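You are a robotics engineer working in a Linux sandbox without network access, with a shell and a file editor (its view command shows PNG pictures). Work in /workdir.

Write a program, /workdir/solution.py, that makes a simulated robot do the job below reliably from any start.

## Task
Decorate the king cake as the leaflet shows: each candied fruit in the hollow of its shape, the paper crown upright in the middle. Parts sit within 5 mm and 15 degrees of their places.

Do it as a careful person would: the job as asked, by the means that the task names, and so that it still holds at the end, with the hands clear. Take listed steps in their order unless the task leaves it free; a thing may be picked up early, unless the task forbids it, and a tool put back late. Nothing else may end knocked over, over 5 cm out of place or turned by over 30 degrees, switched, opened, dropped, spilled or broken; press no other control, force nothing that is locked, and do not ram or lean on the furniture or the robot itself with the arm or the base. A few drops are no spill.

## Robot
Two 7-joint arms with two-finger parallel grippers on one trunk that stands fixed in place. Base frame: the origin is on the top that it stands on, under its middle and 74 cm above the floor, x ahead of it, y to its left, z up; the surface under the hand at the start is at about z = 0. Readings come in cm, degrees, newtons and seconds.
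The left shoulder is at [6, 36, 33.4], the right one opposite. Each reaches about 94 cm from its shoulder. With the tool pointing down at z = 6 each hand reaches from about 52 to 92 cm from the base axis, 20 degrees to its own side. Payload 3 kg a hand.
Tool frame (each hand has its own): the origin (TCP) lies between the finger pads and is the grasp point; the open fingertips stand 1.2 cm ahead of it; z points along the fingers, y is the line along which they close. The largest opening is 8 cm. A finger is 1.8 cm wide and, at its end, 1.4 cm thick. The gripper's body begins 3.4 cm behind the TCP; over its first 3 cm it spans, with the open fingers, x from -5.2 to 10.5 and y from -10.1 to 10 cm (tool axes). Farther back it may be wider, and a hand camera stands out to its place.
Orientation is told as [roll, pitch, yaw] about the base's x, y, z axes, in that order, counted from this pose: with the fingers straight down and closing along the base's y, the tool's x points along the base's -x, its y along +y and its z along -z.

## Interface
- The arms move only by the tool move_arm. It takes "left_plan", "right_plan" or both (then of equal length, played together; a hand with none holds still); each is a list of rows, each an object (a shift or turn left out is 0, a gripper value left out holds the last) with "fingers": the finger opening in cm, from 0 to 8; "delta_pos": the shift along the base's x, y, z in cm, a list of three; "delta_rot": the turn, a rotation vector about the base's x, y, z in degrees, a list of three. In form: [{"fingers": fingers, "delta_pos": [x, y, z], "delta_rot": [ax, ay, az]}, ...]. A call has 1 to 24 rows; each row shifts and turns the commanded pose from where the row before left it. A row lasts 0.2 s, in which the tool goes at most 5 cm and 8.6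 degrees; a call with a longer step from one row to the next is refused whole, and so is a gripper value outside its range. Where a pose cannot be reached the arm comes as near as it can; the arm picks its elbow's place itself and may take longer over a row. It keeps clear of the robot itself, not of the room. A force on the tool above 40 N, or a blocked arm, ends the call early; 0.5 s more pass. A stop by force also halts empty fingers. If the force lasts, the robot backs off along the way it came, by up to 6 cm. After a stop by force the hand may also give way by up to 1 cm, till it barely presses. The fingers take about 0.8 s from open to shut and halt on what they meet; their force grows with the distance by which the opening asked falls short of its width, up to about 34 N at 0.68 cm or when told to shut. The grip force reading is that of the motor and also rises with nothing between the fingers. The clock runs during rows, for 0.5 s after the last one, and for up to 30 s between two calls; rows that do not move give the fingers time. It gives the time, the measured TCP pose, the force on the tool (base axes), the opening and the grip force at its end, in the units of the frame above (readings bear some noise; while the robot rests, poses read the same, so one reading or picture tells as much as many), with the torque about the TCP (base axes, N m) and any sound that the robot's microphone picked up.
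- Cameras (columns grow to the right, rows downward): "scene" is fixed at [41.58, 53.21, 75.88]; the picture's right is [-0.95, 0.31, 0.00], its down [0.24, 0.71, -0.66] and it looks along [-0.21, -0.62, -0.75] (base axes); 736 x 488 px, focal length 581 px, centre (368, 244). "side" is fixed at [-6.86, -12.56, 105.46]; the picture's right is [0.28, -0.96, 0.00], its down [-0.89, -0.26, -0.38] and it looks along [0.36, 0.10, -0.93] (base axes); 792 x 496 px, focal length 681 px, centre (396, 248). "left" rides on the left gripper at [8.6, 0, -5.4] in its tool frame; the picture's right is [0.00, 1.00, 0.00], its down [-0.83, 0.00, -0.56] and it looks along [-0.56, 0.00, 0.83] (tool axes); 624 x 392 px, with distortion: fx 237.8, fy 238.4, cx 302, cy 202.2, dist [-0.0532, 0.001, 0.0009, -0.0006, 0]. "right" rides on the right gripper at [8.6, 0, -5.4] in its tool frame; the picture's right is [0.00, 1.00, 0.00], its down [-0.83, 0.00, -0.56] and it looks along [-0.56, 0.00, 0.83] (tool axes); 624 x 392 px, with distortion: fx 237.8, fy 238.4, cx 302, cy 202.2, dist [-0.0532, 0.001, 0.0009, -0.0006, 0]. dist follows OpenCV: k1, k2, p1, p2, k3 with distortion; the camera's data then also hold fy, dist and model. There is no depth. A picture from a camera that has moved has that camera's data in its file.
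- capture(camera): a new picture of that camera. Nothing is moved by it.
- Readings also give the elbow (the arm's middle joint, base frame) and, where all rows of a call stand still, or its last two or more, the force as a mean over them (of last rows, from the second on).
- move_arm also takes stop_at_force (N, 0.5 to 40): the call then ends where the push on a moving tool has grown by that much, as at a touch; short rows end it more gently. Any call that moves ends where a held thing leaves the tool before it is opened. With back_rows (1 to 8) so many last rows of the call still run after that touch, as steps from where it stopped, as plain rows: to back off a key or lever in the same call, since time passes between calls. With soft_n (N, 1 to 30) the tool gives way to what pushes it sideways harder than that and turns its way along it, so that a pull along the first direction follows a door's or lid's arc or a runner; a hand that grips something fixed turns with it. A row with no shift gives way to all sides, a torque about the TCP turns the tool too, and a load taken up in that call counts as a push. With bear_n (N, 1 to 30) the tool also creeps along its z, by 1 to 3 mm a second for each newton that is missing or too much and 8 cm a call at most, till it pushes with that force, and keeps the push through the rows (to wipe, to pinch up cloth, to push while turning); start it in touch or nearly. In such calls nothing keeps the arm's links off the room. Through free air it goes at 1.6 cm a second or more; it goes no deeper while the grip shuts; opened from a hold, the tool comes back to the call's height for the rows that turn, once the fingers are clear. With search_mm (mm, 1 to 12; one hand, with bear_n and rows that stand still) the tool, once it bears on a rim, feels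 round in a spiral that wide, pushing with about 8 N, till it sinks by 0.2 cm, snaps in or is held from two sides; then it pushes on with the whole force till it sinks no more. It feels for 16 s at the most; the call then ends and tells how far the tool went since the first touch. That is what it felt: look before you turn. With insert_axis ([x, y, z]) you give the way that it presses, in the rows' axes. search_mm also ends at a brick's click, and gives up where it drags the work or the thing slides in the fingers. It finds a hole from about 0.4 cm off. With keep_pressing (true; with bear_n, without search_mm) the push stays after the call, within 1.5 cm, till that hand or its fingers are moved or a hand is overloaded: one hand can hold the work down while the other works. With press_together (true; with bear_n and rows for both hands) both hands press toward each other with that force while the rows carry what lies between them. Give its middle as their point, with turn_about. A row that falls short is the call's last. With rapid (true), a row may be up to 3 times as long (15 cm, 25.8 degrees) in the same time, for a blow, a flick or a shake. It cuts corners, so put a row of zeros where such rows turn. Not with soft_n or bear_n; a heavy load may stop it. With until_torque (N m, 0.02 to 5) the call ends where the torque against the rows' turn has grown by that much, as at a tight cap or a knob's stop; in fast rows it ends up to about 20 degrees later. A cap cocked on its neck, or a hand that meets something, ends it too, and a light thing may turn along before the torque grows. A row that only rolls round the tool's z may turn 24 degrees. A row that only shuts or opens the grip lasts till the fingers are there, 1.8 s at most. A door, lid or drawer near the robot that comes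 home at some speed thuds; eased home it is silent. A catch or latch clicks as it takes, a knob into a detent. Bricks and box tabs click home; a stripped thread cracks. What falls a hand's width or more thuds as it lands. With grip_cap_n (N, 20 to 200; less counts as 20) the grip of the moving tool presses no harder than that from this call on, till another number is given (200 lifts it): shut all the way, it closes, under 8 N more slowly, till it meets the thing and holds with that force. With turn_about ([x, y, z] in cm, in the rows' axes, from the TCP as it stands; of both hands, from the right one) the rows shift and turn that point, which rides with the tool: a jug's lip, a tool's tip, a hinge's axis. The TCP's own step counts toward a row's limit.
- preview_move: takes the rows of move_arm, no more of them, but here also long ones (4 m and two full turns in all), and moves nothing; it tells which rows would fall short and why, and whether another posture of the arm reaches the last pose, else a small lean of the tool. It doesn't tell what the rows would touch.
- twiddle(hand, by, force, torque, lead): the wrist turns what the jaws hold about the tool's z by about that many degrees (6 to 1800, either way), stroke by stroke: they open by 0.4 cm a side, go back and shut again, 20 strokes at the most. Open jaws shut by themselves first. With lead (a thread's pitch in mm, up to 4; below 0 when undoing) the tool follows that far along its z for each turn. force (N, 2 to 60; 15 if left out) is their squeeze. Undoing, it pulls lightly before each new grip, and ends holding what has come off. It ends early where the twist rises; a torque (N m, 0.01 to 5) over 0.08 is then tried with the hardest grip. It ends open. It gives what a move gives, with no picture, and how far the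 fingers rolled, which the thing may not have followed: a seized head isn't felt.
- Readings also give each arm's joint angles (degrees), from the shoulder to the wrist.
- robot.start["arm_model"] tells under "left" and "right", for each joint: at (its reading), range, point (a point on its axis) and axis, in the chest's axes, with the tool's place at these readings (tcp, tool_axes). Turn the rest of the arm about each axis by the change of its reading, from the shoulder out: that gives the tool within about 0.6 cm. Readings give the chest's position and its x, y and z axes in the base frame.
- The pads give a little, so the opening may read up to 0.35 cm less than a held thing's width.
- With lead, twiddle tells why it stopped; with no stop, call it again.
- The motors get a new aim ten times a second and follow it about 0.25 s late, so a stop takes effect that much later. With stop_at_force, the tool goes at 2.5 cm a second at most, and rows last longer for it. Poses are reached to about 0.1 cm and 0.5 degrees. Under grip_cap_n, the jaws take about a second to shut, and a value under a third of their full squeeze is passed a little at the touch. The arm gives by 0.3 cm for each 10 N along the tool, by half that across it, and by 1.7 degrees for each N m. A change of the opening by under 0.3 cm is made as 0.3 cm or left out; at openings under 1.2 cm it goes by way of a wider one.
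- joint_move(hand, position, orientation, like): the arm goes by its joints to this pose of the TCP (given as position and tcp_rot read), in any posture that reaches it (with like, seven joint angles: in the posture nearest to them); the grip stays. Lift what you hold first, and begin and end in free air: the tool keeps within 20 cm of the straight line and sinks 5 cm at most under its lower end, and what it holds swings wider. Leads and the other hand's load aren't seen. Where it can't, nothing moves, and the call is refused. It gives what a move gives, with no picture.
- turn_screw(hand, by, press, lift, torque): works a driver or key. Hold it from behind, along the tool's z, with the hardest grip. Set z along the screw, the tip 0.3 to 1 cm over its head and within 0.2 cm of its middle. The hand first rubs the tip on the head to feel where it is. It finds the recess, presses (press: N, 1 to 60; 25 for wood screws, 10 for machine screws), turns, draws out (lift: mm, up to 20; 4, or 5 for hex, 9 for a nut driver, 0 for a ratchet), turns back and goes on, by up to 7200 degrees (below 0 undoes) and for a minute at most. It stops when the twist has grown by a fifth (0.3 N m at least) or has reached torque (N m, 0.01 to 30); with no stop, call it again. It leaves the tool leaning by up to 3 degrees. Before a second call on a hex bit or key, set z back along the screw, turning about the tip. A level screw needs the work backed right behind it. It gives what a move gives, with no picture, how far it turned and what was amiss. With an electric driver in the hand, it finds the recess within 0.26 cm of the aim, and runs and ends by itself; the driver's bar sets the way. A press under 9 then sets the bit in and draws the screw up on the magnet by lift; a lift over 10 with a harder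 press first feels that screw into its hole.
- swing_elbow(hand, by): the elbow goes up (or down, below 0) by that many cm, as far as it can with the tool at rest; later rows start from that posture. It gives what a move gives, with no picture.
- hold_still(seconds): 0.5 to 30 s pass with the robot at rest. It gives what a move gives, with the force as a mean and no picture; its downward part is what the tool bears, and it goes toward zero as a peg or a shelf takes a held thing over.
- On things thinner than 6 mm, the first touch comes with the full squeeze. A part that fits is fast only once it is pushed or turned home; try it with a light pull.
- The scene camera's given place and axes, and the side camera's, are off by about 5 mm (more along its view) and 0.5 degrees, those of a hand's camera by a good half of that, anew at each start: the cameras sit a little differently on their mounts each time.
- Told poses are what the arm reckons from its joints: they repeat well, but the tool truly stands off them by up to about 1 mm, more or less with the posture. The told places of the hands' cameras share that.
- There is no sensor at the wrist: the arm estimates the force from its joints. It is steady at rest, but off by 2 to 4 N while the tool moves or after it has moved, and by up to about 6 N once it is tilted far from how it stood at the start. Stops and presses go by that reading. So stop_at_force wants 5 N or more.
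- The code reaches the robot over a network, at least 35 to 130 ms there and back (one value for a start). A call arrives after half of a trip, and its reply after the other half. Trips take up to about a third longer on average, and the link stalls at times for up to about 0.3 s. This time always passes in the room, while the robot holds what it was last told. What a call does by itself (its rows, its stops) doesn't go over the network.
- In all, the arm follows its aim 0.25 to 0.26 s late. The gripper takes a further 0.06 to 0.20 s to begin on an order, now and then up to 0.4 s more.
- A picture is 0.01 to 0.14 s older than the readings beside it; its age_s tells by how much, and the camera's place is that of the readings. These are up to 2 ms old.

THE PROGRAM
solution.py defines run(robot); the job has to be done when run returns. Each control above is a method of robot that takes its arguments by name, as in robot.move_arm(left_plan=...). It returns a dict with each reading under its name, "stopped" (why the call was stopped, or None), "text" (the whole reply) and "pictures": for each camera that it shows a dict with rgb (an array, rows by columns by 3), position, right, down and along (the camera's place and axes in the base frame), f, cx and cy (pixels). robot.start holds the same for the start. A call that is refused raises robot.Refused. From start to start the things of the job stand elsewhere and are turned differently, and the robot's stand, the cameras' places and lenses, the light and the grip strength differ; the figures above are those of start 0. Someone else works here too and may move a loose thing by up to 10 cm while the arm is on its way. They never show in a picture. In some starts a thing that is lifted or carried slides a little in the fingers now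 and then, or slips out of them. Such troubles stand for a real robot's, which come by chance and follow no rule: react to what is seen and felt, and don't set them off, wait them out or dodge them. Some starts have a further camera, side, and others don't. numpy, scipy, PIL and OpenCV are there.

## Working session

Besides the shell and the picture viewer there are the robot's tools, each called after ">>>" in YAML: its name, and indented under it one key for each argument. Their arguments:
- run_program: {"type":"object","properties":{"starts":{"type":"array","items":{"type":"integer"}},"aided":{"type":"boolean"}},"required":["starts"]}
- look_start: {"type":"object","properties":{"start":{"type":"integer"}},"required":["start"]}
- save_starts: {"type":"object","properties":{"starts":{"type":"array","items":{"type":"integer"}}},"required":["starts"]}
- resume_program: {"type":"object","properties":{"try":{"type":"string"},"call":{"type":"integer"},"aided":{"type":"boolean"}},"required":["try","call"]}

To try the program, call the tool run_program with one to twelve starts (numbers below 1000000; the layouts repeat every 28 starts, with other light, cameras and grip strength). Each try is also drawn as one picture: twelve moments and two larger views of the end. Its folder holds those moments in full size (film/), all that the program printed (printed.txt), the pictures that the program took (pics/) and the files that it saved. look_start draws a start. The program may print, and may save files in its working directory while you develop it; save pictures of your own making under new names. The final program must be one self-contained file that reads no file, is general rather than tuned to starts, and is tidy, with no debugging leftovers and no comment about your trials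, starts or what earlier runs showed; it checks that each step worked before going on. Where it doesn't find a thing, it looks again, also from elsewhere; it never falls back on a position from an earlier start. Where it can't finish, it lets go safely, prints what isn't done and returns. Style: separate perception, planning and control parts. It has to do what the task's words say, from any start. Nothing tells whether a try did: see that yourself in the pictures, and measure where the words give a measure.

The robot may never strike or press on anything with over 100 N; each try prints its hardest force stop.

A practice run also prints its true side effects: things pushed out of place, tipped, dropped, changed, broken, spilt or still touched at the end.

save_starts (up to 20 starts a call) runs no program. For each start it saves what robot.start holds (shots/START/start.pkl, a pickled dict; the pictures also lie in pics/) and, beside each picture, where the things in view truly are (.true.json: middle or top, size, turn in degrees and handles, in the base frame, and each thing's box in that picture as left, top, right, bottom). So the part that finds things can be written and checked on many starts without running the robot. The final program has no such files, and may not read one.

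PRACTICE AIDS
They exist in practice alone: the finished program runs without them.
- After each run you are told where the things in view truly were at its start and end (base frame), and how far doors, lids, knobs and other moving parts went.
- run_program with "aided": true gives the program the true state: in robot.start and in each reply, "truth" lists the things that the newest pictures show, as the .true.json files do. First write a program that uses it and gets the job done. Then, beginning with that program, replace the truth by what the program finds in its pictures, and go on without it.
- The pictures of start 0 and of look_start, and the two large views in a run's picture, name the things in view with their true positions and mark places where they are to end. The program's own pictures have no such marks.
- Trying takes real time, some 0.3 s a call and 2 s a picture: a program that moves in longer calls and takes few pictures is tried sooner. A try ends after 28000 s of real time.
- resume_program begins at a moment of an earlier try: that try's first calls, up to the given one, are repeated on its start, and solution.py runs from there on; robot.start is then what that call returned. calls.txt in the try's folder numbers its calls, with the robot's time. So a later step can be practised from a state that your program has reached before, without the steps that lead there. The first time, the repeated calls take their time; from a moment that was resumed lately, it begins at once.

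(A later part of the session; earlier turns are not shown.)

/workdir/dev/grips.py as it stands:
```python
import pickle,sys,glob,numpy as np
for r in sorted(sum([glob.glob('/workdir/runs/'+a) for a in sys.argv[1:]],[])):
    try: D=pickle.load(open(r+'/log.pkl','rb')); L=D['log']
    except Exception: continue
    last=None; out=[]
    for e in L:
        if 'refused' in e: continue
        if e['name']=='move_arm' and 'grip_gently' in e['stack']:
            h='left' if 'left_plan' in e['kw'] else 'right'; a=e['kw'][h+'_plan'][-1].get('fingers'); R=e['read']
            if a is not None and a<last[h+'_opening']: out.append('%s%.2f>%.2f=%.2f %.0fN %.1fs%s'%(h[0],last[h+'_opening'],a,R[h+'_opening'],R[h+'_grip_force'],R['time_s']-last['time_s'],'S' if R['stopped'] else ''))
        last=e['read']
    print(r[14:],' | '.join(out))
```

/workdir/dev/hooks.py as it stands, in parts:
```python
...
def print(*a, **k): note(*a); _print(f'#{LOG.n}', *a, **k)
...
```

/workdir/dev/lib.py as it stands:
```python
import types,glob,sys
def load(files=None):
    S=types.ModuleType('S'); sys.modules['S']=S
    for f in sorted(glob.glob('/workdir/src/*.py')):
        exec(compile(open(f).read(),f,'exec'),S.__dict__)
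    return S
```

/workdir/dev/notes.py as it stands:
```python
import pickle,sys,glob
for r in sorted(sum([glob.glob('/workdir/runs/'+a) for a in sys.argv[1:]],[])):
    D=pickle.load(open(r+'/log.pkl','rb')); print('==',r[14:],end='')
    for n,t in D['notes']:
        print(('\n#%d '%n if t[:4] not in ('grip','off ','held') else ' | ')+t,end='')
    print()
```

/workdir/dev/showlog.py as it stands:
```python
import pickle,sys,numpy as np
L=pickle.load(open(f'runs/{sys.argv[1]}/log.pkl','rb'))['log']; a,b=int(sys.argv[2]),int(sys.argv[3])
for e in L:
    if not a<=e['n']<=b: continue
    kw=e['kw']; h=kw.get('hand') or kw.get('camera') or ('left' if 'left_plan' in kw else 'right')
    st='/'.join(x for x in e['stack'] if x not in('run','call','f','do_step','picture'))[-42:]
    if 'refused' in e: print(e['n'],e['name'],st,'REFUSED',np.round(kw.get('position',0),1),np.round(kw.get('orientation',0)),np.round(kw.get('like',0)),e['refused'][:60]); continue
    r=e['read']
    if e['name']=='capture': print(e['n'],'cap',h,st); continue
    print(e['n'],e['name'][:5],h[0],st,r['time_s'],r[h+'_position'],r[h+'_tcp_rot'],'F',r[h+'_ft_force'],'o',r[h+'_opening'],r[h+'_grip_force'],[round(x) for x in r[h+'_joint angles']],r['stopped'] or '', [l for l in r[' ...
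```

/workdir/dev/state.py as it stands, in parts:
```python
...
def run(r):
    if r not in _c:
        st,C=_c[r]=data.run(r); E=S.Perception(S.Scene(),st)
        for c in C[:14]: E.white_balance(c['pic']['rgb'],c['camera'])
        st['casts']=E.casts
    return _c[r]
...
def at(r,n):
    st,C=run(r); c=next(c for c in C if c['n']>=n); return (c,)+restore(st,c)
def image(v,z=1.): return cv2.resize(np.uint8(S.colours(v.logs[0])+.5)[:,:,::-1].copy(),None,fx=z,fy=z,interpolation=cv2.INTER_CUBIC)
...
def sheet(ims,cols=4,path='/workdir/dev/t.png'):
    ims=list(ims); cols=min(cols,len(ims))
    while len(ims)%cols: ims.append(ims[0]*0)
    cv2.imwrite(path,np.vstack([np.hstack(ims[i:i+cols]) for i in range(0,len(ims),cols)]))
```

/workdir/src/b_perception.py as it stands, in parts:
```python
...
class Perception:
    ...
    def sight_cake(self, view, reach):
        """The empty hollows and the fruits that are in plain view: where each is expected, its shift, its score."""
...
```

```bash
cd /workdir && python3 dev/notes.py '029_start63'; python3 dev/grips.py '029*' | cut -c1-420; python3 dev/showlog.py 029_start63 44 60 | cut -c1-200;  python3 dev/showlog.py 029_start63 268 290 | cut -c1-200
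```

```text
== 029_start63
#35 cake [33.72  1.98] 0.3 dishes 2 leaflet 1 edges [ 39.28 -59.98  48.02] parts 12 ['left', 'right']
#35 orange l+10 c6 [ 23.83 -27.02] | grip 1.86 9.7N
#53 Trying again: the cake is not where it was. | off [0.03 0.04 0.  ] 4
#63 orange l+10 c3 [34.64 24.35] | grip 1.86 10.4N | off [0.03 0.06 0.  ] 7
#81 orange l+30 c6 [28.06 35.77] | grip 1.86 10.0N | off [0.1  0.14 0.  ] 0
#99 pumpki l+20 c6 [ 19.31 -19.26] | grip 1.4 10.5N | off [0.01 0.1  0.  ] 0
#117 pumpki l+20 c4 [30.04 27.21] | grip 1.43 8.0N | off [0.07 0.07 0.  ] 0
#135 pumpki l+0 c2 [ 29.72 -28.08] | grip 1.43 7.1N | off [ 0.   -0.06  0.  ] 0
#153 fig l+0 c2 [ 30.71 -21.72] | grip 2.57 9.4N | off [ 0.06 -0.27  0.  ] 0
#171 fig l+10 c2 [ 25.2  -20.46] | grip 2.57 9.3N | off [-0.08  0.11  0.  ] 0
#189 fig l+42 c7 [24.63 30.45] | grip 2.57 9.1N | off [0.07 0.07 0.  ] 0
#207 cherry l+10 c2 [38.06 30.29] | grip 1.95 8.6N | off [-0.03  0.08  0.  ] 0
#224 cherry l+20 c3 [32.97 32.95] | grip 1.95 10.1N | off [0.04 0.04 0.  ] 0
#242 cherry r+42 c8 [ 18.22 -25.95] | grip 1.92 9.1N | off [-0.07  0.    0.  ] 0
#263 paper  r-10 c12 [ 35.28 -48.93] | grip 5.42 4.4N | held [-0.14  0.   -0.16] | held [0.1  0.   0.11] | off [0.07 0.39 0.  ] 0
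#285 examined orange True 0.29 0.16
#287 examined paper crown True 0.82 0.0
#287 no transfer
#289 no transfer
#289 No hand can bring the paper crown to its place now.
#293 examined orange True 0.26 0.16
#295 examined paper crown True 0.83 0.0
#297 Not done: 1 x paper crown.
#297 pics 118 cpu 204 sim 436.2
029_start57 r3.34>1.66=1.86 7N 1.1s | r3.28>1.66=1.88 7N 1.1s | l3.24>1.66=1.88 8N 1.3s | l2.88>1.22=1.42 8N 1.3s | r2.58>1.22=1.42 7N 1.1s | r2.72>1.22=1.42 7N 1.1s | r4.12>2.37=2.58 9N 1.1s | l4.12>2.37=2.58 9N 1.1s | l4.08>2.37=2.60 8N 1.1s | r3.38>1.74=1.96 6N 1.1s | r3.42>1.74=1.94 6N 1.1s | r3.44>1.74=1.94 7N 1.1s | r6.92>5.32=5.40 2N 1.1s
029_start58 r3.27>1.66=1.88 7N 0.9s | l3.32>1.66=1.86 8N 1.0s | l3.26>1.66=1.88 7N 1.0s | l2.58>1.22=1.42 8N 1.4s | l2.72>1.22=1.42 7N 1.0s | l2.72>1.22=1.43 7N 1.0s | l4.12>2.37=2.58 9N 1.0s | l4.09>2.37=2.58 10N 1.5s | l4.08>2.37=2.61 8N 1.5s | l3.41>1.74=1.93 8N 1.0s | l3.43>1.74=1.94 7N 1.0s | r3.39>1.74=1.93 8N 1.0s | r6.91>5.32=5.38 3N 1.2s
029_start60 r3.33>1.66=1.89 8N 1.7s | l3.29>1.66=1.85 9N 1.1s | l3.26>1.66=1.85 9N 1.1s | l2.55>1.22=1.41 8N 1.1s | l2.74>1.22=1.41 8N 1.3s | r2.55>1.22=1.41 8N 1.1s | r4.11>2.37=2.59 9N 1.1s | r4.11>2.37=2.59 9N 1.1s | l4.11>2.37=2.59 9N 1.1s | l3.37>1.74=1.96 8N 1.8s | l3.37>1.74=1.92 9N 1.2s | l3.44>1.74=1.92 8N 1.8s | r6.88>5.32=5.37 3N 1.3s
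029_start61 l3.27>1.66=1.86 10N 1.1s | l3.27>1.66=1.86 9N 1.1s | l3.27>1.66=1.86 9N 1.0s | l2.55>1.22=1.41 10N 1.1s | l2.81>1.22=1.41 7N 1.1s | l2.74>1.22=1.41 10N 1.0s | l4.10>2.37=2.58 11N 1.3s | l4.07>2.37=2.58 9N 1.7s | l4.07>2.37=2.58 9N 1.2s | l3.38>1.74=1.94 8N 1.2s | l3.42>1.74=1.94 9N 1.7s | r3.38>1.74=1.94 9N 1.1s | r6.95>5.32=5.28 9N 1.1s
029_start62 r3.31>1.66=1.82 14N 1.1s | l3.30>1.66=1.82 13N 1.8s | l3.33>1.66=1.84 11N 1.3s | l2.64>1.22=1.41 11N 1.1s | l2.70>1.22=1.41 11N 1.3s | r2.62>1.22=1.41 11N 1.1s | r4.11>2.37=2.54 12N 2.0s | r4.14>2.37=2.54 11N 1.6s | l4.11>2.37=2.53 10N 1.7s | l3.42>1.74=1.90 12N 1.8s | l3.41>1.74=1.94 11N 1.7s | l3.42>1.74=1.90 12N 1.8s | r6.94>5.32=5.18 4N 1.3s
029_start63 l3.29>1.66=1.86 10N 1.2s | l3.25>1.66=1.86 10N 1.2s | l3.25>1.66=1.86 10N 1.1s | l2.54>1.22=1.40 10N 1.1s | l2.70>1.22=1.43 8N 1.4s | l2.73>1.22=1.43 7N 1.4s | l4.12>2.37=2.57 9N 1.1s | l4.06>2.37=2.57 9N 1.2s | l4.09>2.37=2.57 9N 1.3s | l3.38>1.74=1.95 9N 1.3s | l3.44>1.74=1.95 10N 1.3s | r3.47>1.74=1.92 9N 1.4s | r6.88>5.32=5.42 4N 1.1s
029_start64 r3.25>1.66=1.86 9N 1.1s | l3.33>1.66=1.86 9N 1.3s | l3.25>1.66=1.86 9N 1.2s | l2.55>1.22=1.42 7N 1.3s | l2.73>1.22=1.42 8N 1.1s | r2.55>1.22=1.42 7N 1.1s | r4.12>2.37=2.58 10N 1.3s | l4.12>2.37=2.61 9N 2.1s | l4.09>2.37=2.61 8N 1.3s | l3.39>1.74=1.91 9N 1.3s | l3.42>1.74=1.91 8N 1.3s | l3.42>1.74=1.91 9N 1.1s | r6.87>5.32=5.22 4N 1.1s
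029_start66 l3.26>1.66=1.87 8N 1.0s | l3.29>1.66=1.87 8N 1.0s | l3.29>1.66=1.87 8N 1.0s | l2.57>1.22=1.42 8N 1.0s | l2.71>1.22=1.42 9N 1.1s | l3.43>1.74=1.92 9N 1.0s | r2.71>1.22=1.44 9N 1.0s | l4.13>2.37=2.59 8N 1.0s | l4.08>2.37=2.59 8N 1.0s | l4.08>2.37=2.59 10N 1.0s | l3.38>1.74=1.94 8N 1.2s | l3.43>1.74=1.94 8N 1.0s | l3.43>1.74=1.94 8N 1.1s | r6.94>5.32=4.94 18N 1.3sS
44 cap left decorate/carry_out/pick_up/look
45 move_ l /carry_out/pick_up/grip_gently/set_fingers 86.6 [23.97, -26.99, 2.12] [0.0, 10.0, 11.3] F [1.2, -1.0, -1.9] o 1.86 9.7 [51, 49, 23, 99, -12, 37, 88]  
46 move_ l corate/carry_out/pick_up/move/arrive/drive 88.2 [23.96, -26.92, 10.64] [0.0, 9.9, 11.3] F [1.1, 0.0, -2.6] o 1.86 9.7 [49, 39, 26, 102, -9, 44, 88]  
47 cap left decorate/carry_out/pick_up/look
48 joint l er/set_down/travel/swing/joint_move/arrive 90.6 [25.59, 2.02, 10.67] [-0.2, 10.2, 0.5] F [0.4, -2.1, -1.6] o 1.86 9.7 [58, 4, 1, 154, 18, 29, 43]  
49 cap left e/carry_out/deliver/set_down/aim_load/look
50 move_ l rry_out/deliver/set_down/move/arrive/drive 92.0 [25.56, 1.97, 8.33] [0.2, 10.1, 0.6] F [1.3, 0.4, -1.1] o 1.86 9.2 [58, 8, 2, 153, 20, 26, 42]  
51 cap left e/carry_out/deliver/set_down/aim_load/look
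52 move_ l e/carry_out/deliver/rise/move/arrive/drive 93.9 [25.57, 1.85, 12.65] [0.2, 10.1, 0.6] F [0.2, -0.7, -3.3] o 1.86 9.8 [58, 0, 1, 154, 16, 32, 45]  
53 cap left decorate/carry_out/deliver/look
54 joint l t/look_from/travel/swing/joint_move/arrive 96.0 [35.49, -1.22, 21.16] [-0.1, 23.7, -59.9] F [-0.9, -0.1, -3.9] o 1.86 9.7 [52, 10, 0, 122, -3, 72, -6]  
55 cap left deliver/follow_cake/look_at/look_from/look
56 joint l er/set_down/travel/swing/joint_move/arrive 97.8 [37.83, -5.16, 10.68] [0.0, 10.3, -59.7] F [0.4, 0.8, -1.5] o 1.86 9.8 [51, 21, 1, 126, -2, 44, -5]  
57 cap left e/carry_out/deliver/set_down/aim_load/look
58 move_ l rry_out/deliver/set_down/move/arrive/drive 99.1 [37.85, -5.19, 8.31] [0.0, 10.2, -59.7] F [0.6, -0.3, 0.0] o 1.86 9.8 [51, 24, 1, 125, -3, 41, -5]  
59 cap left e/carry_out/deliver/set_down/aim_load/look
60 move_ l rry_out/deliver/set_down/move/arrive/drive 100.5 [37.85, -5.17, 7.16] [0.0, 10.2, -59.7] F [1.1, -0.5, -1.3] o 1.86 9.3 [51, 25, 1, 125, -3, 40, -5]  
268 cap right decorate/carry_out/pick_up/sight/look
269 move_ r corate/carry_out/pick_up/move/arrive/drive 347.1 [35.55, -48.9, 4.13] [-7.0, -9.8, -79.8] F [-0.7, -0.3, -1.2] o 6.88 0.1 [-23, 11, -6, 162, -58, 13, 109]  
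270 cap right decorate/carry_out/pick_up/look
271 move_ r /carry_out/pick_up/grip_gently/set_fingers 348.2 [35.54, -48.9, 4.14] [-7.0, -9.8, -79.8] F [-0.5, -0.2, -1.0] o 5.42 4.4 [-23, 11, -6, 162, -58, 13, 109]  
272 move_ r corate/carry_out/pick_up/move/arrive/drive 349.8 [35.54, -48.86, 12.86] [-7.0, -9.8, -79.8] F [0.7, 0.3, -1.7] o 5.42 5.0 [-21, -12, -2, 168, -28, 27, 84]  
273 cap right decorate/carry_out/pick_up/look
274 joint r er/set_down/travel/swing/joint_move/arrive 353.1 [33.71, 1.94, 12.83] [-0.2, -10.0, -22.4] F [1.9, 0.0, -1.5] o 5.42 4.7 [57, 8, -3, 144, -21, 27, 96]  
275 cap right e/carry_out/deliver/set_down/aim_load/look
276 move_ r rry_out/deliver/set_down/move/arrive/drive 354.9 [33.56, 2.08, 7.21] [-0.1, -10.0, -22.4] F [3.3, -0.5, -0.7] o 5.42 3.4 [58, 17, -4, 143, -26, 20, 101]  
277 cap right e/carry_out/deliver/set_down/aim_load/look
278 move_ r rry_out/deliver/set_down/move/arrive/drive 356.4 [33.67, 1.96, 6.0] [-0.1, -9.9, -22.4] F [1.0, -0.4, 0.6] o 5.42 4.6 [59, 19, -5, 142, -27, 18, 102]  
279 move_ r ate/carry_out/deliver/set_down/set_fingers 357.4 [33.66, 1.95, 5.99] [-0.1, -9.9, -22.4] F [1.1, -0.3, 0.7] o 5.92 0.1 [59, 19, -5, 142, -27, 18, 102]  
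280 move_ r rry_out/deliver/set_down/move/arrive/drive 359.3 [33.65, 1.95, 13.83] [0.0, -10.0, -22.3] F [1.8, 0.8, -1.9] o 5.92 0.0 [57, 7, -2, 144, -20, 28, 95]  
281 cap right decorate/carry_out/deliver/set_down/look
282 joint r t/look_from/travel/swing/joint_move/arrive 362.6 [35.54, 5.08, 21.17] [-0.2, 23.4, 59.9] F [1.4, -1.3, -2.0] o 5.92 0.0 [51, 15, 4, 115, -3, 74, -3]  
283 cap right inspect/follow_cake/look_at/look_from/look
284 joint r t/look_from/travel/swing/joint_move/arrive 364.3 [39.66, 12.97, 15.19] [0.0, 23.5, 60.0] F [0.9, -0.9, -1.8] o 5.92 0.0 [54, 34, 2, 95, -3, 75, -3]  
285 cap right ate/inspect/examine/look_at/look_from/look
286 joint r t/look_from/travel/swing/joint_move/arrive 366.2 [35.89, 6.15, 12.02] [0.0, 23.3, 59.9] F [0.0, 0.7, -1.8] o 5.92 0.0 [53, 25, 2, 115, -3, 63, -3]  
287 cap right ate/inspect/examine/look_at/look_from/look
288 joint r t/look_from/travel/swing/joint_move/arrive 397.3 [35.4, 5.82, 17.99] [0.0, 23.3, 60.0] F [0.5, -1.8, -1.0] o 5.92 0.0 [53, 18, 3, 115, -3, 70, -3]  
289 cap right decorate/look_round/look_at/look_from/look
290 joint r t/look_from/travel/swing/joint_move/arrive 428.3 [35.56, 5.14, 21.16] [0.0, 23.3, 59.9] F [0.2, -0.8, -2.1] o 5.92 0.2 [52, 15, 3, 115, -3, 73, -3]  
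```

```bash
cd /workdir/dev && cat > dbg5.py <<'EOF'
from state import *
r='029_start63'
st,C=run(r)
for c in C:
    if 268<=c['n']<=289:
        t=[t for t in c['truth'] if 'crown' in t['name']]
        print(c['n'],c['read']['right_position'],c['read']['right_tcp_rot'],t and {k:v for k,v in t[0].items() if k not in('name','box','handles')})
ims=[]
for n in (51,273,277,281,287):
    c,sc,E,v=at(r,n); ims.append(image(v))
    if n==51: print([(p.round(1),s.round(2),round(x,2)) for p,s,x in E.sight_cake(v,.6)])
sheet(ims,3)
EOF
python3 dbg5.py
```

```text
268 [35.52, -48.99, 5.91] [-7.1, -9.9, -82.1] {'centre': [35.3, -48.9, 2.0], 'size': [5.6, 5.6, 4.0], 'yaw': -150.0, 'tilt': 0, 'foot_top_z': [0.0, 4.0]}
270 [35.55, -48.9, 4.13] [-7.0, -9.8, -79.8] {'centre': [35.3, -48.9, 2.0], 'size': [5.6, 5.6, 4.0], 'yaw': -150.0, 'tilt': 0, 'foot_top_z': [0.0, 4.0]}
273 [35.54, -48.86, 12.86] [-7.0, -9.8, -79.8] {'centre': [35.4, -48.8, 10.7], 'size': [5.6, 5.6, 4.0], 'yaw': -150.0, 'tilt': 0, 'foot_top_z': [8.7, 12.7]}
275 [33.71, 1.94, 12.83] [-0.2, -10.0, -22.4] {'centre': [33.7, 2.1, 10.7], 'size': [5.6, 5.6, 4.0], 'yaw': -91.0, 'tilt': 7, 'foot_top_z': [8.3, 13.1]}
277 [33.56, 2.08, 7.21] [-0.1, -10.0, -22.4] {'centre': [33.6, 2.2, 5.1], 'size': [5.6, 5.6, 4.0], 'yaw': -91.0, 'tilt': 7, 'foot_top_z': [2.6, 7.5]}
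281 [33.65, 1.95, 13.83] [0.0, -10.0, -22.3] {'centre': [33.7, 2.6, 2.4], 'size': [5.6, 5.6, 4.0], 'yaw': -88.0, 'tilt': 0, 'foot_top_z': [0.4, 4.4]}
283 [35.54, 5.08, 21.17] [-0.2, 23.4, 59.9] {'centre': [33.7, 2.6, 2.4], 'size': [5.6, 5.6, 4.0], 'yaw': -88.0, 'tilt': 0, 'foot_top_z': [0.4, 4.4]}
285 [39.66, 12.97, 15.19] [0.0, 23.5, 60.0] {'centre': [33.7, 2.6, 2.4], 'size': [5.6, 5.6, 4.0], 'yaw': -88.0, 'tilt': 0, 'foot_top_z': [0.4, 4.4]}
287 [35.89, 6.15, 12.02] [0.0, 23.3, 59.9] {'centre': [33.7, 2.6, 2.4], 'size': [5.6, 5.6, 4.0], 'yaw': -88.0, 'tilt': 0, 'foot_top_z': [0.4, 4.4]}
289 [35.4, 5.82, 17.99] [0.0, 23.3, 60.0] {'centre': [33.7, 2.6, 2.4], 'size': [5.6, 5.6, 4.0], 'yaw': -88.0, 'tilt': 0, 'foot_top_z': [0.4, 4.4]}
[(array([29.6,  9.1,  5. ]), array([0.38, 0.19, 0.  ]), np.float32(0.37)), (array([26.6,  6. ,  5.1]), array([0.18, 0.03, 0.  ]), np.float32(0.32)), (array([25.5,  1.9,  5. ]), array([0.36, 0.07, 0.  ]), np.float32(0.18)), (array([26.6, -2.2,  5.1]), array([0.19, 0.16, 0.  ]), np.float32(0.11)), (array([29.7, -5.1,  5. ]), array([0.53, 0.27, 0.  ]), np.float32(0.36))]
```

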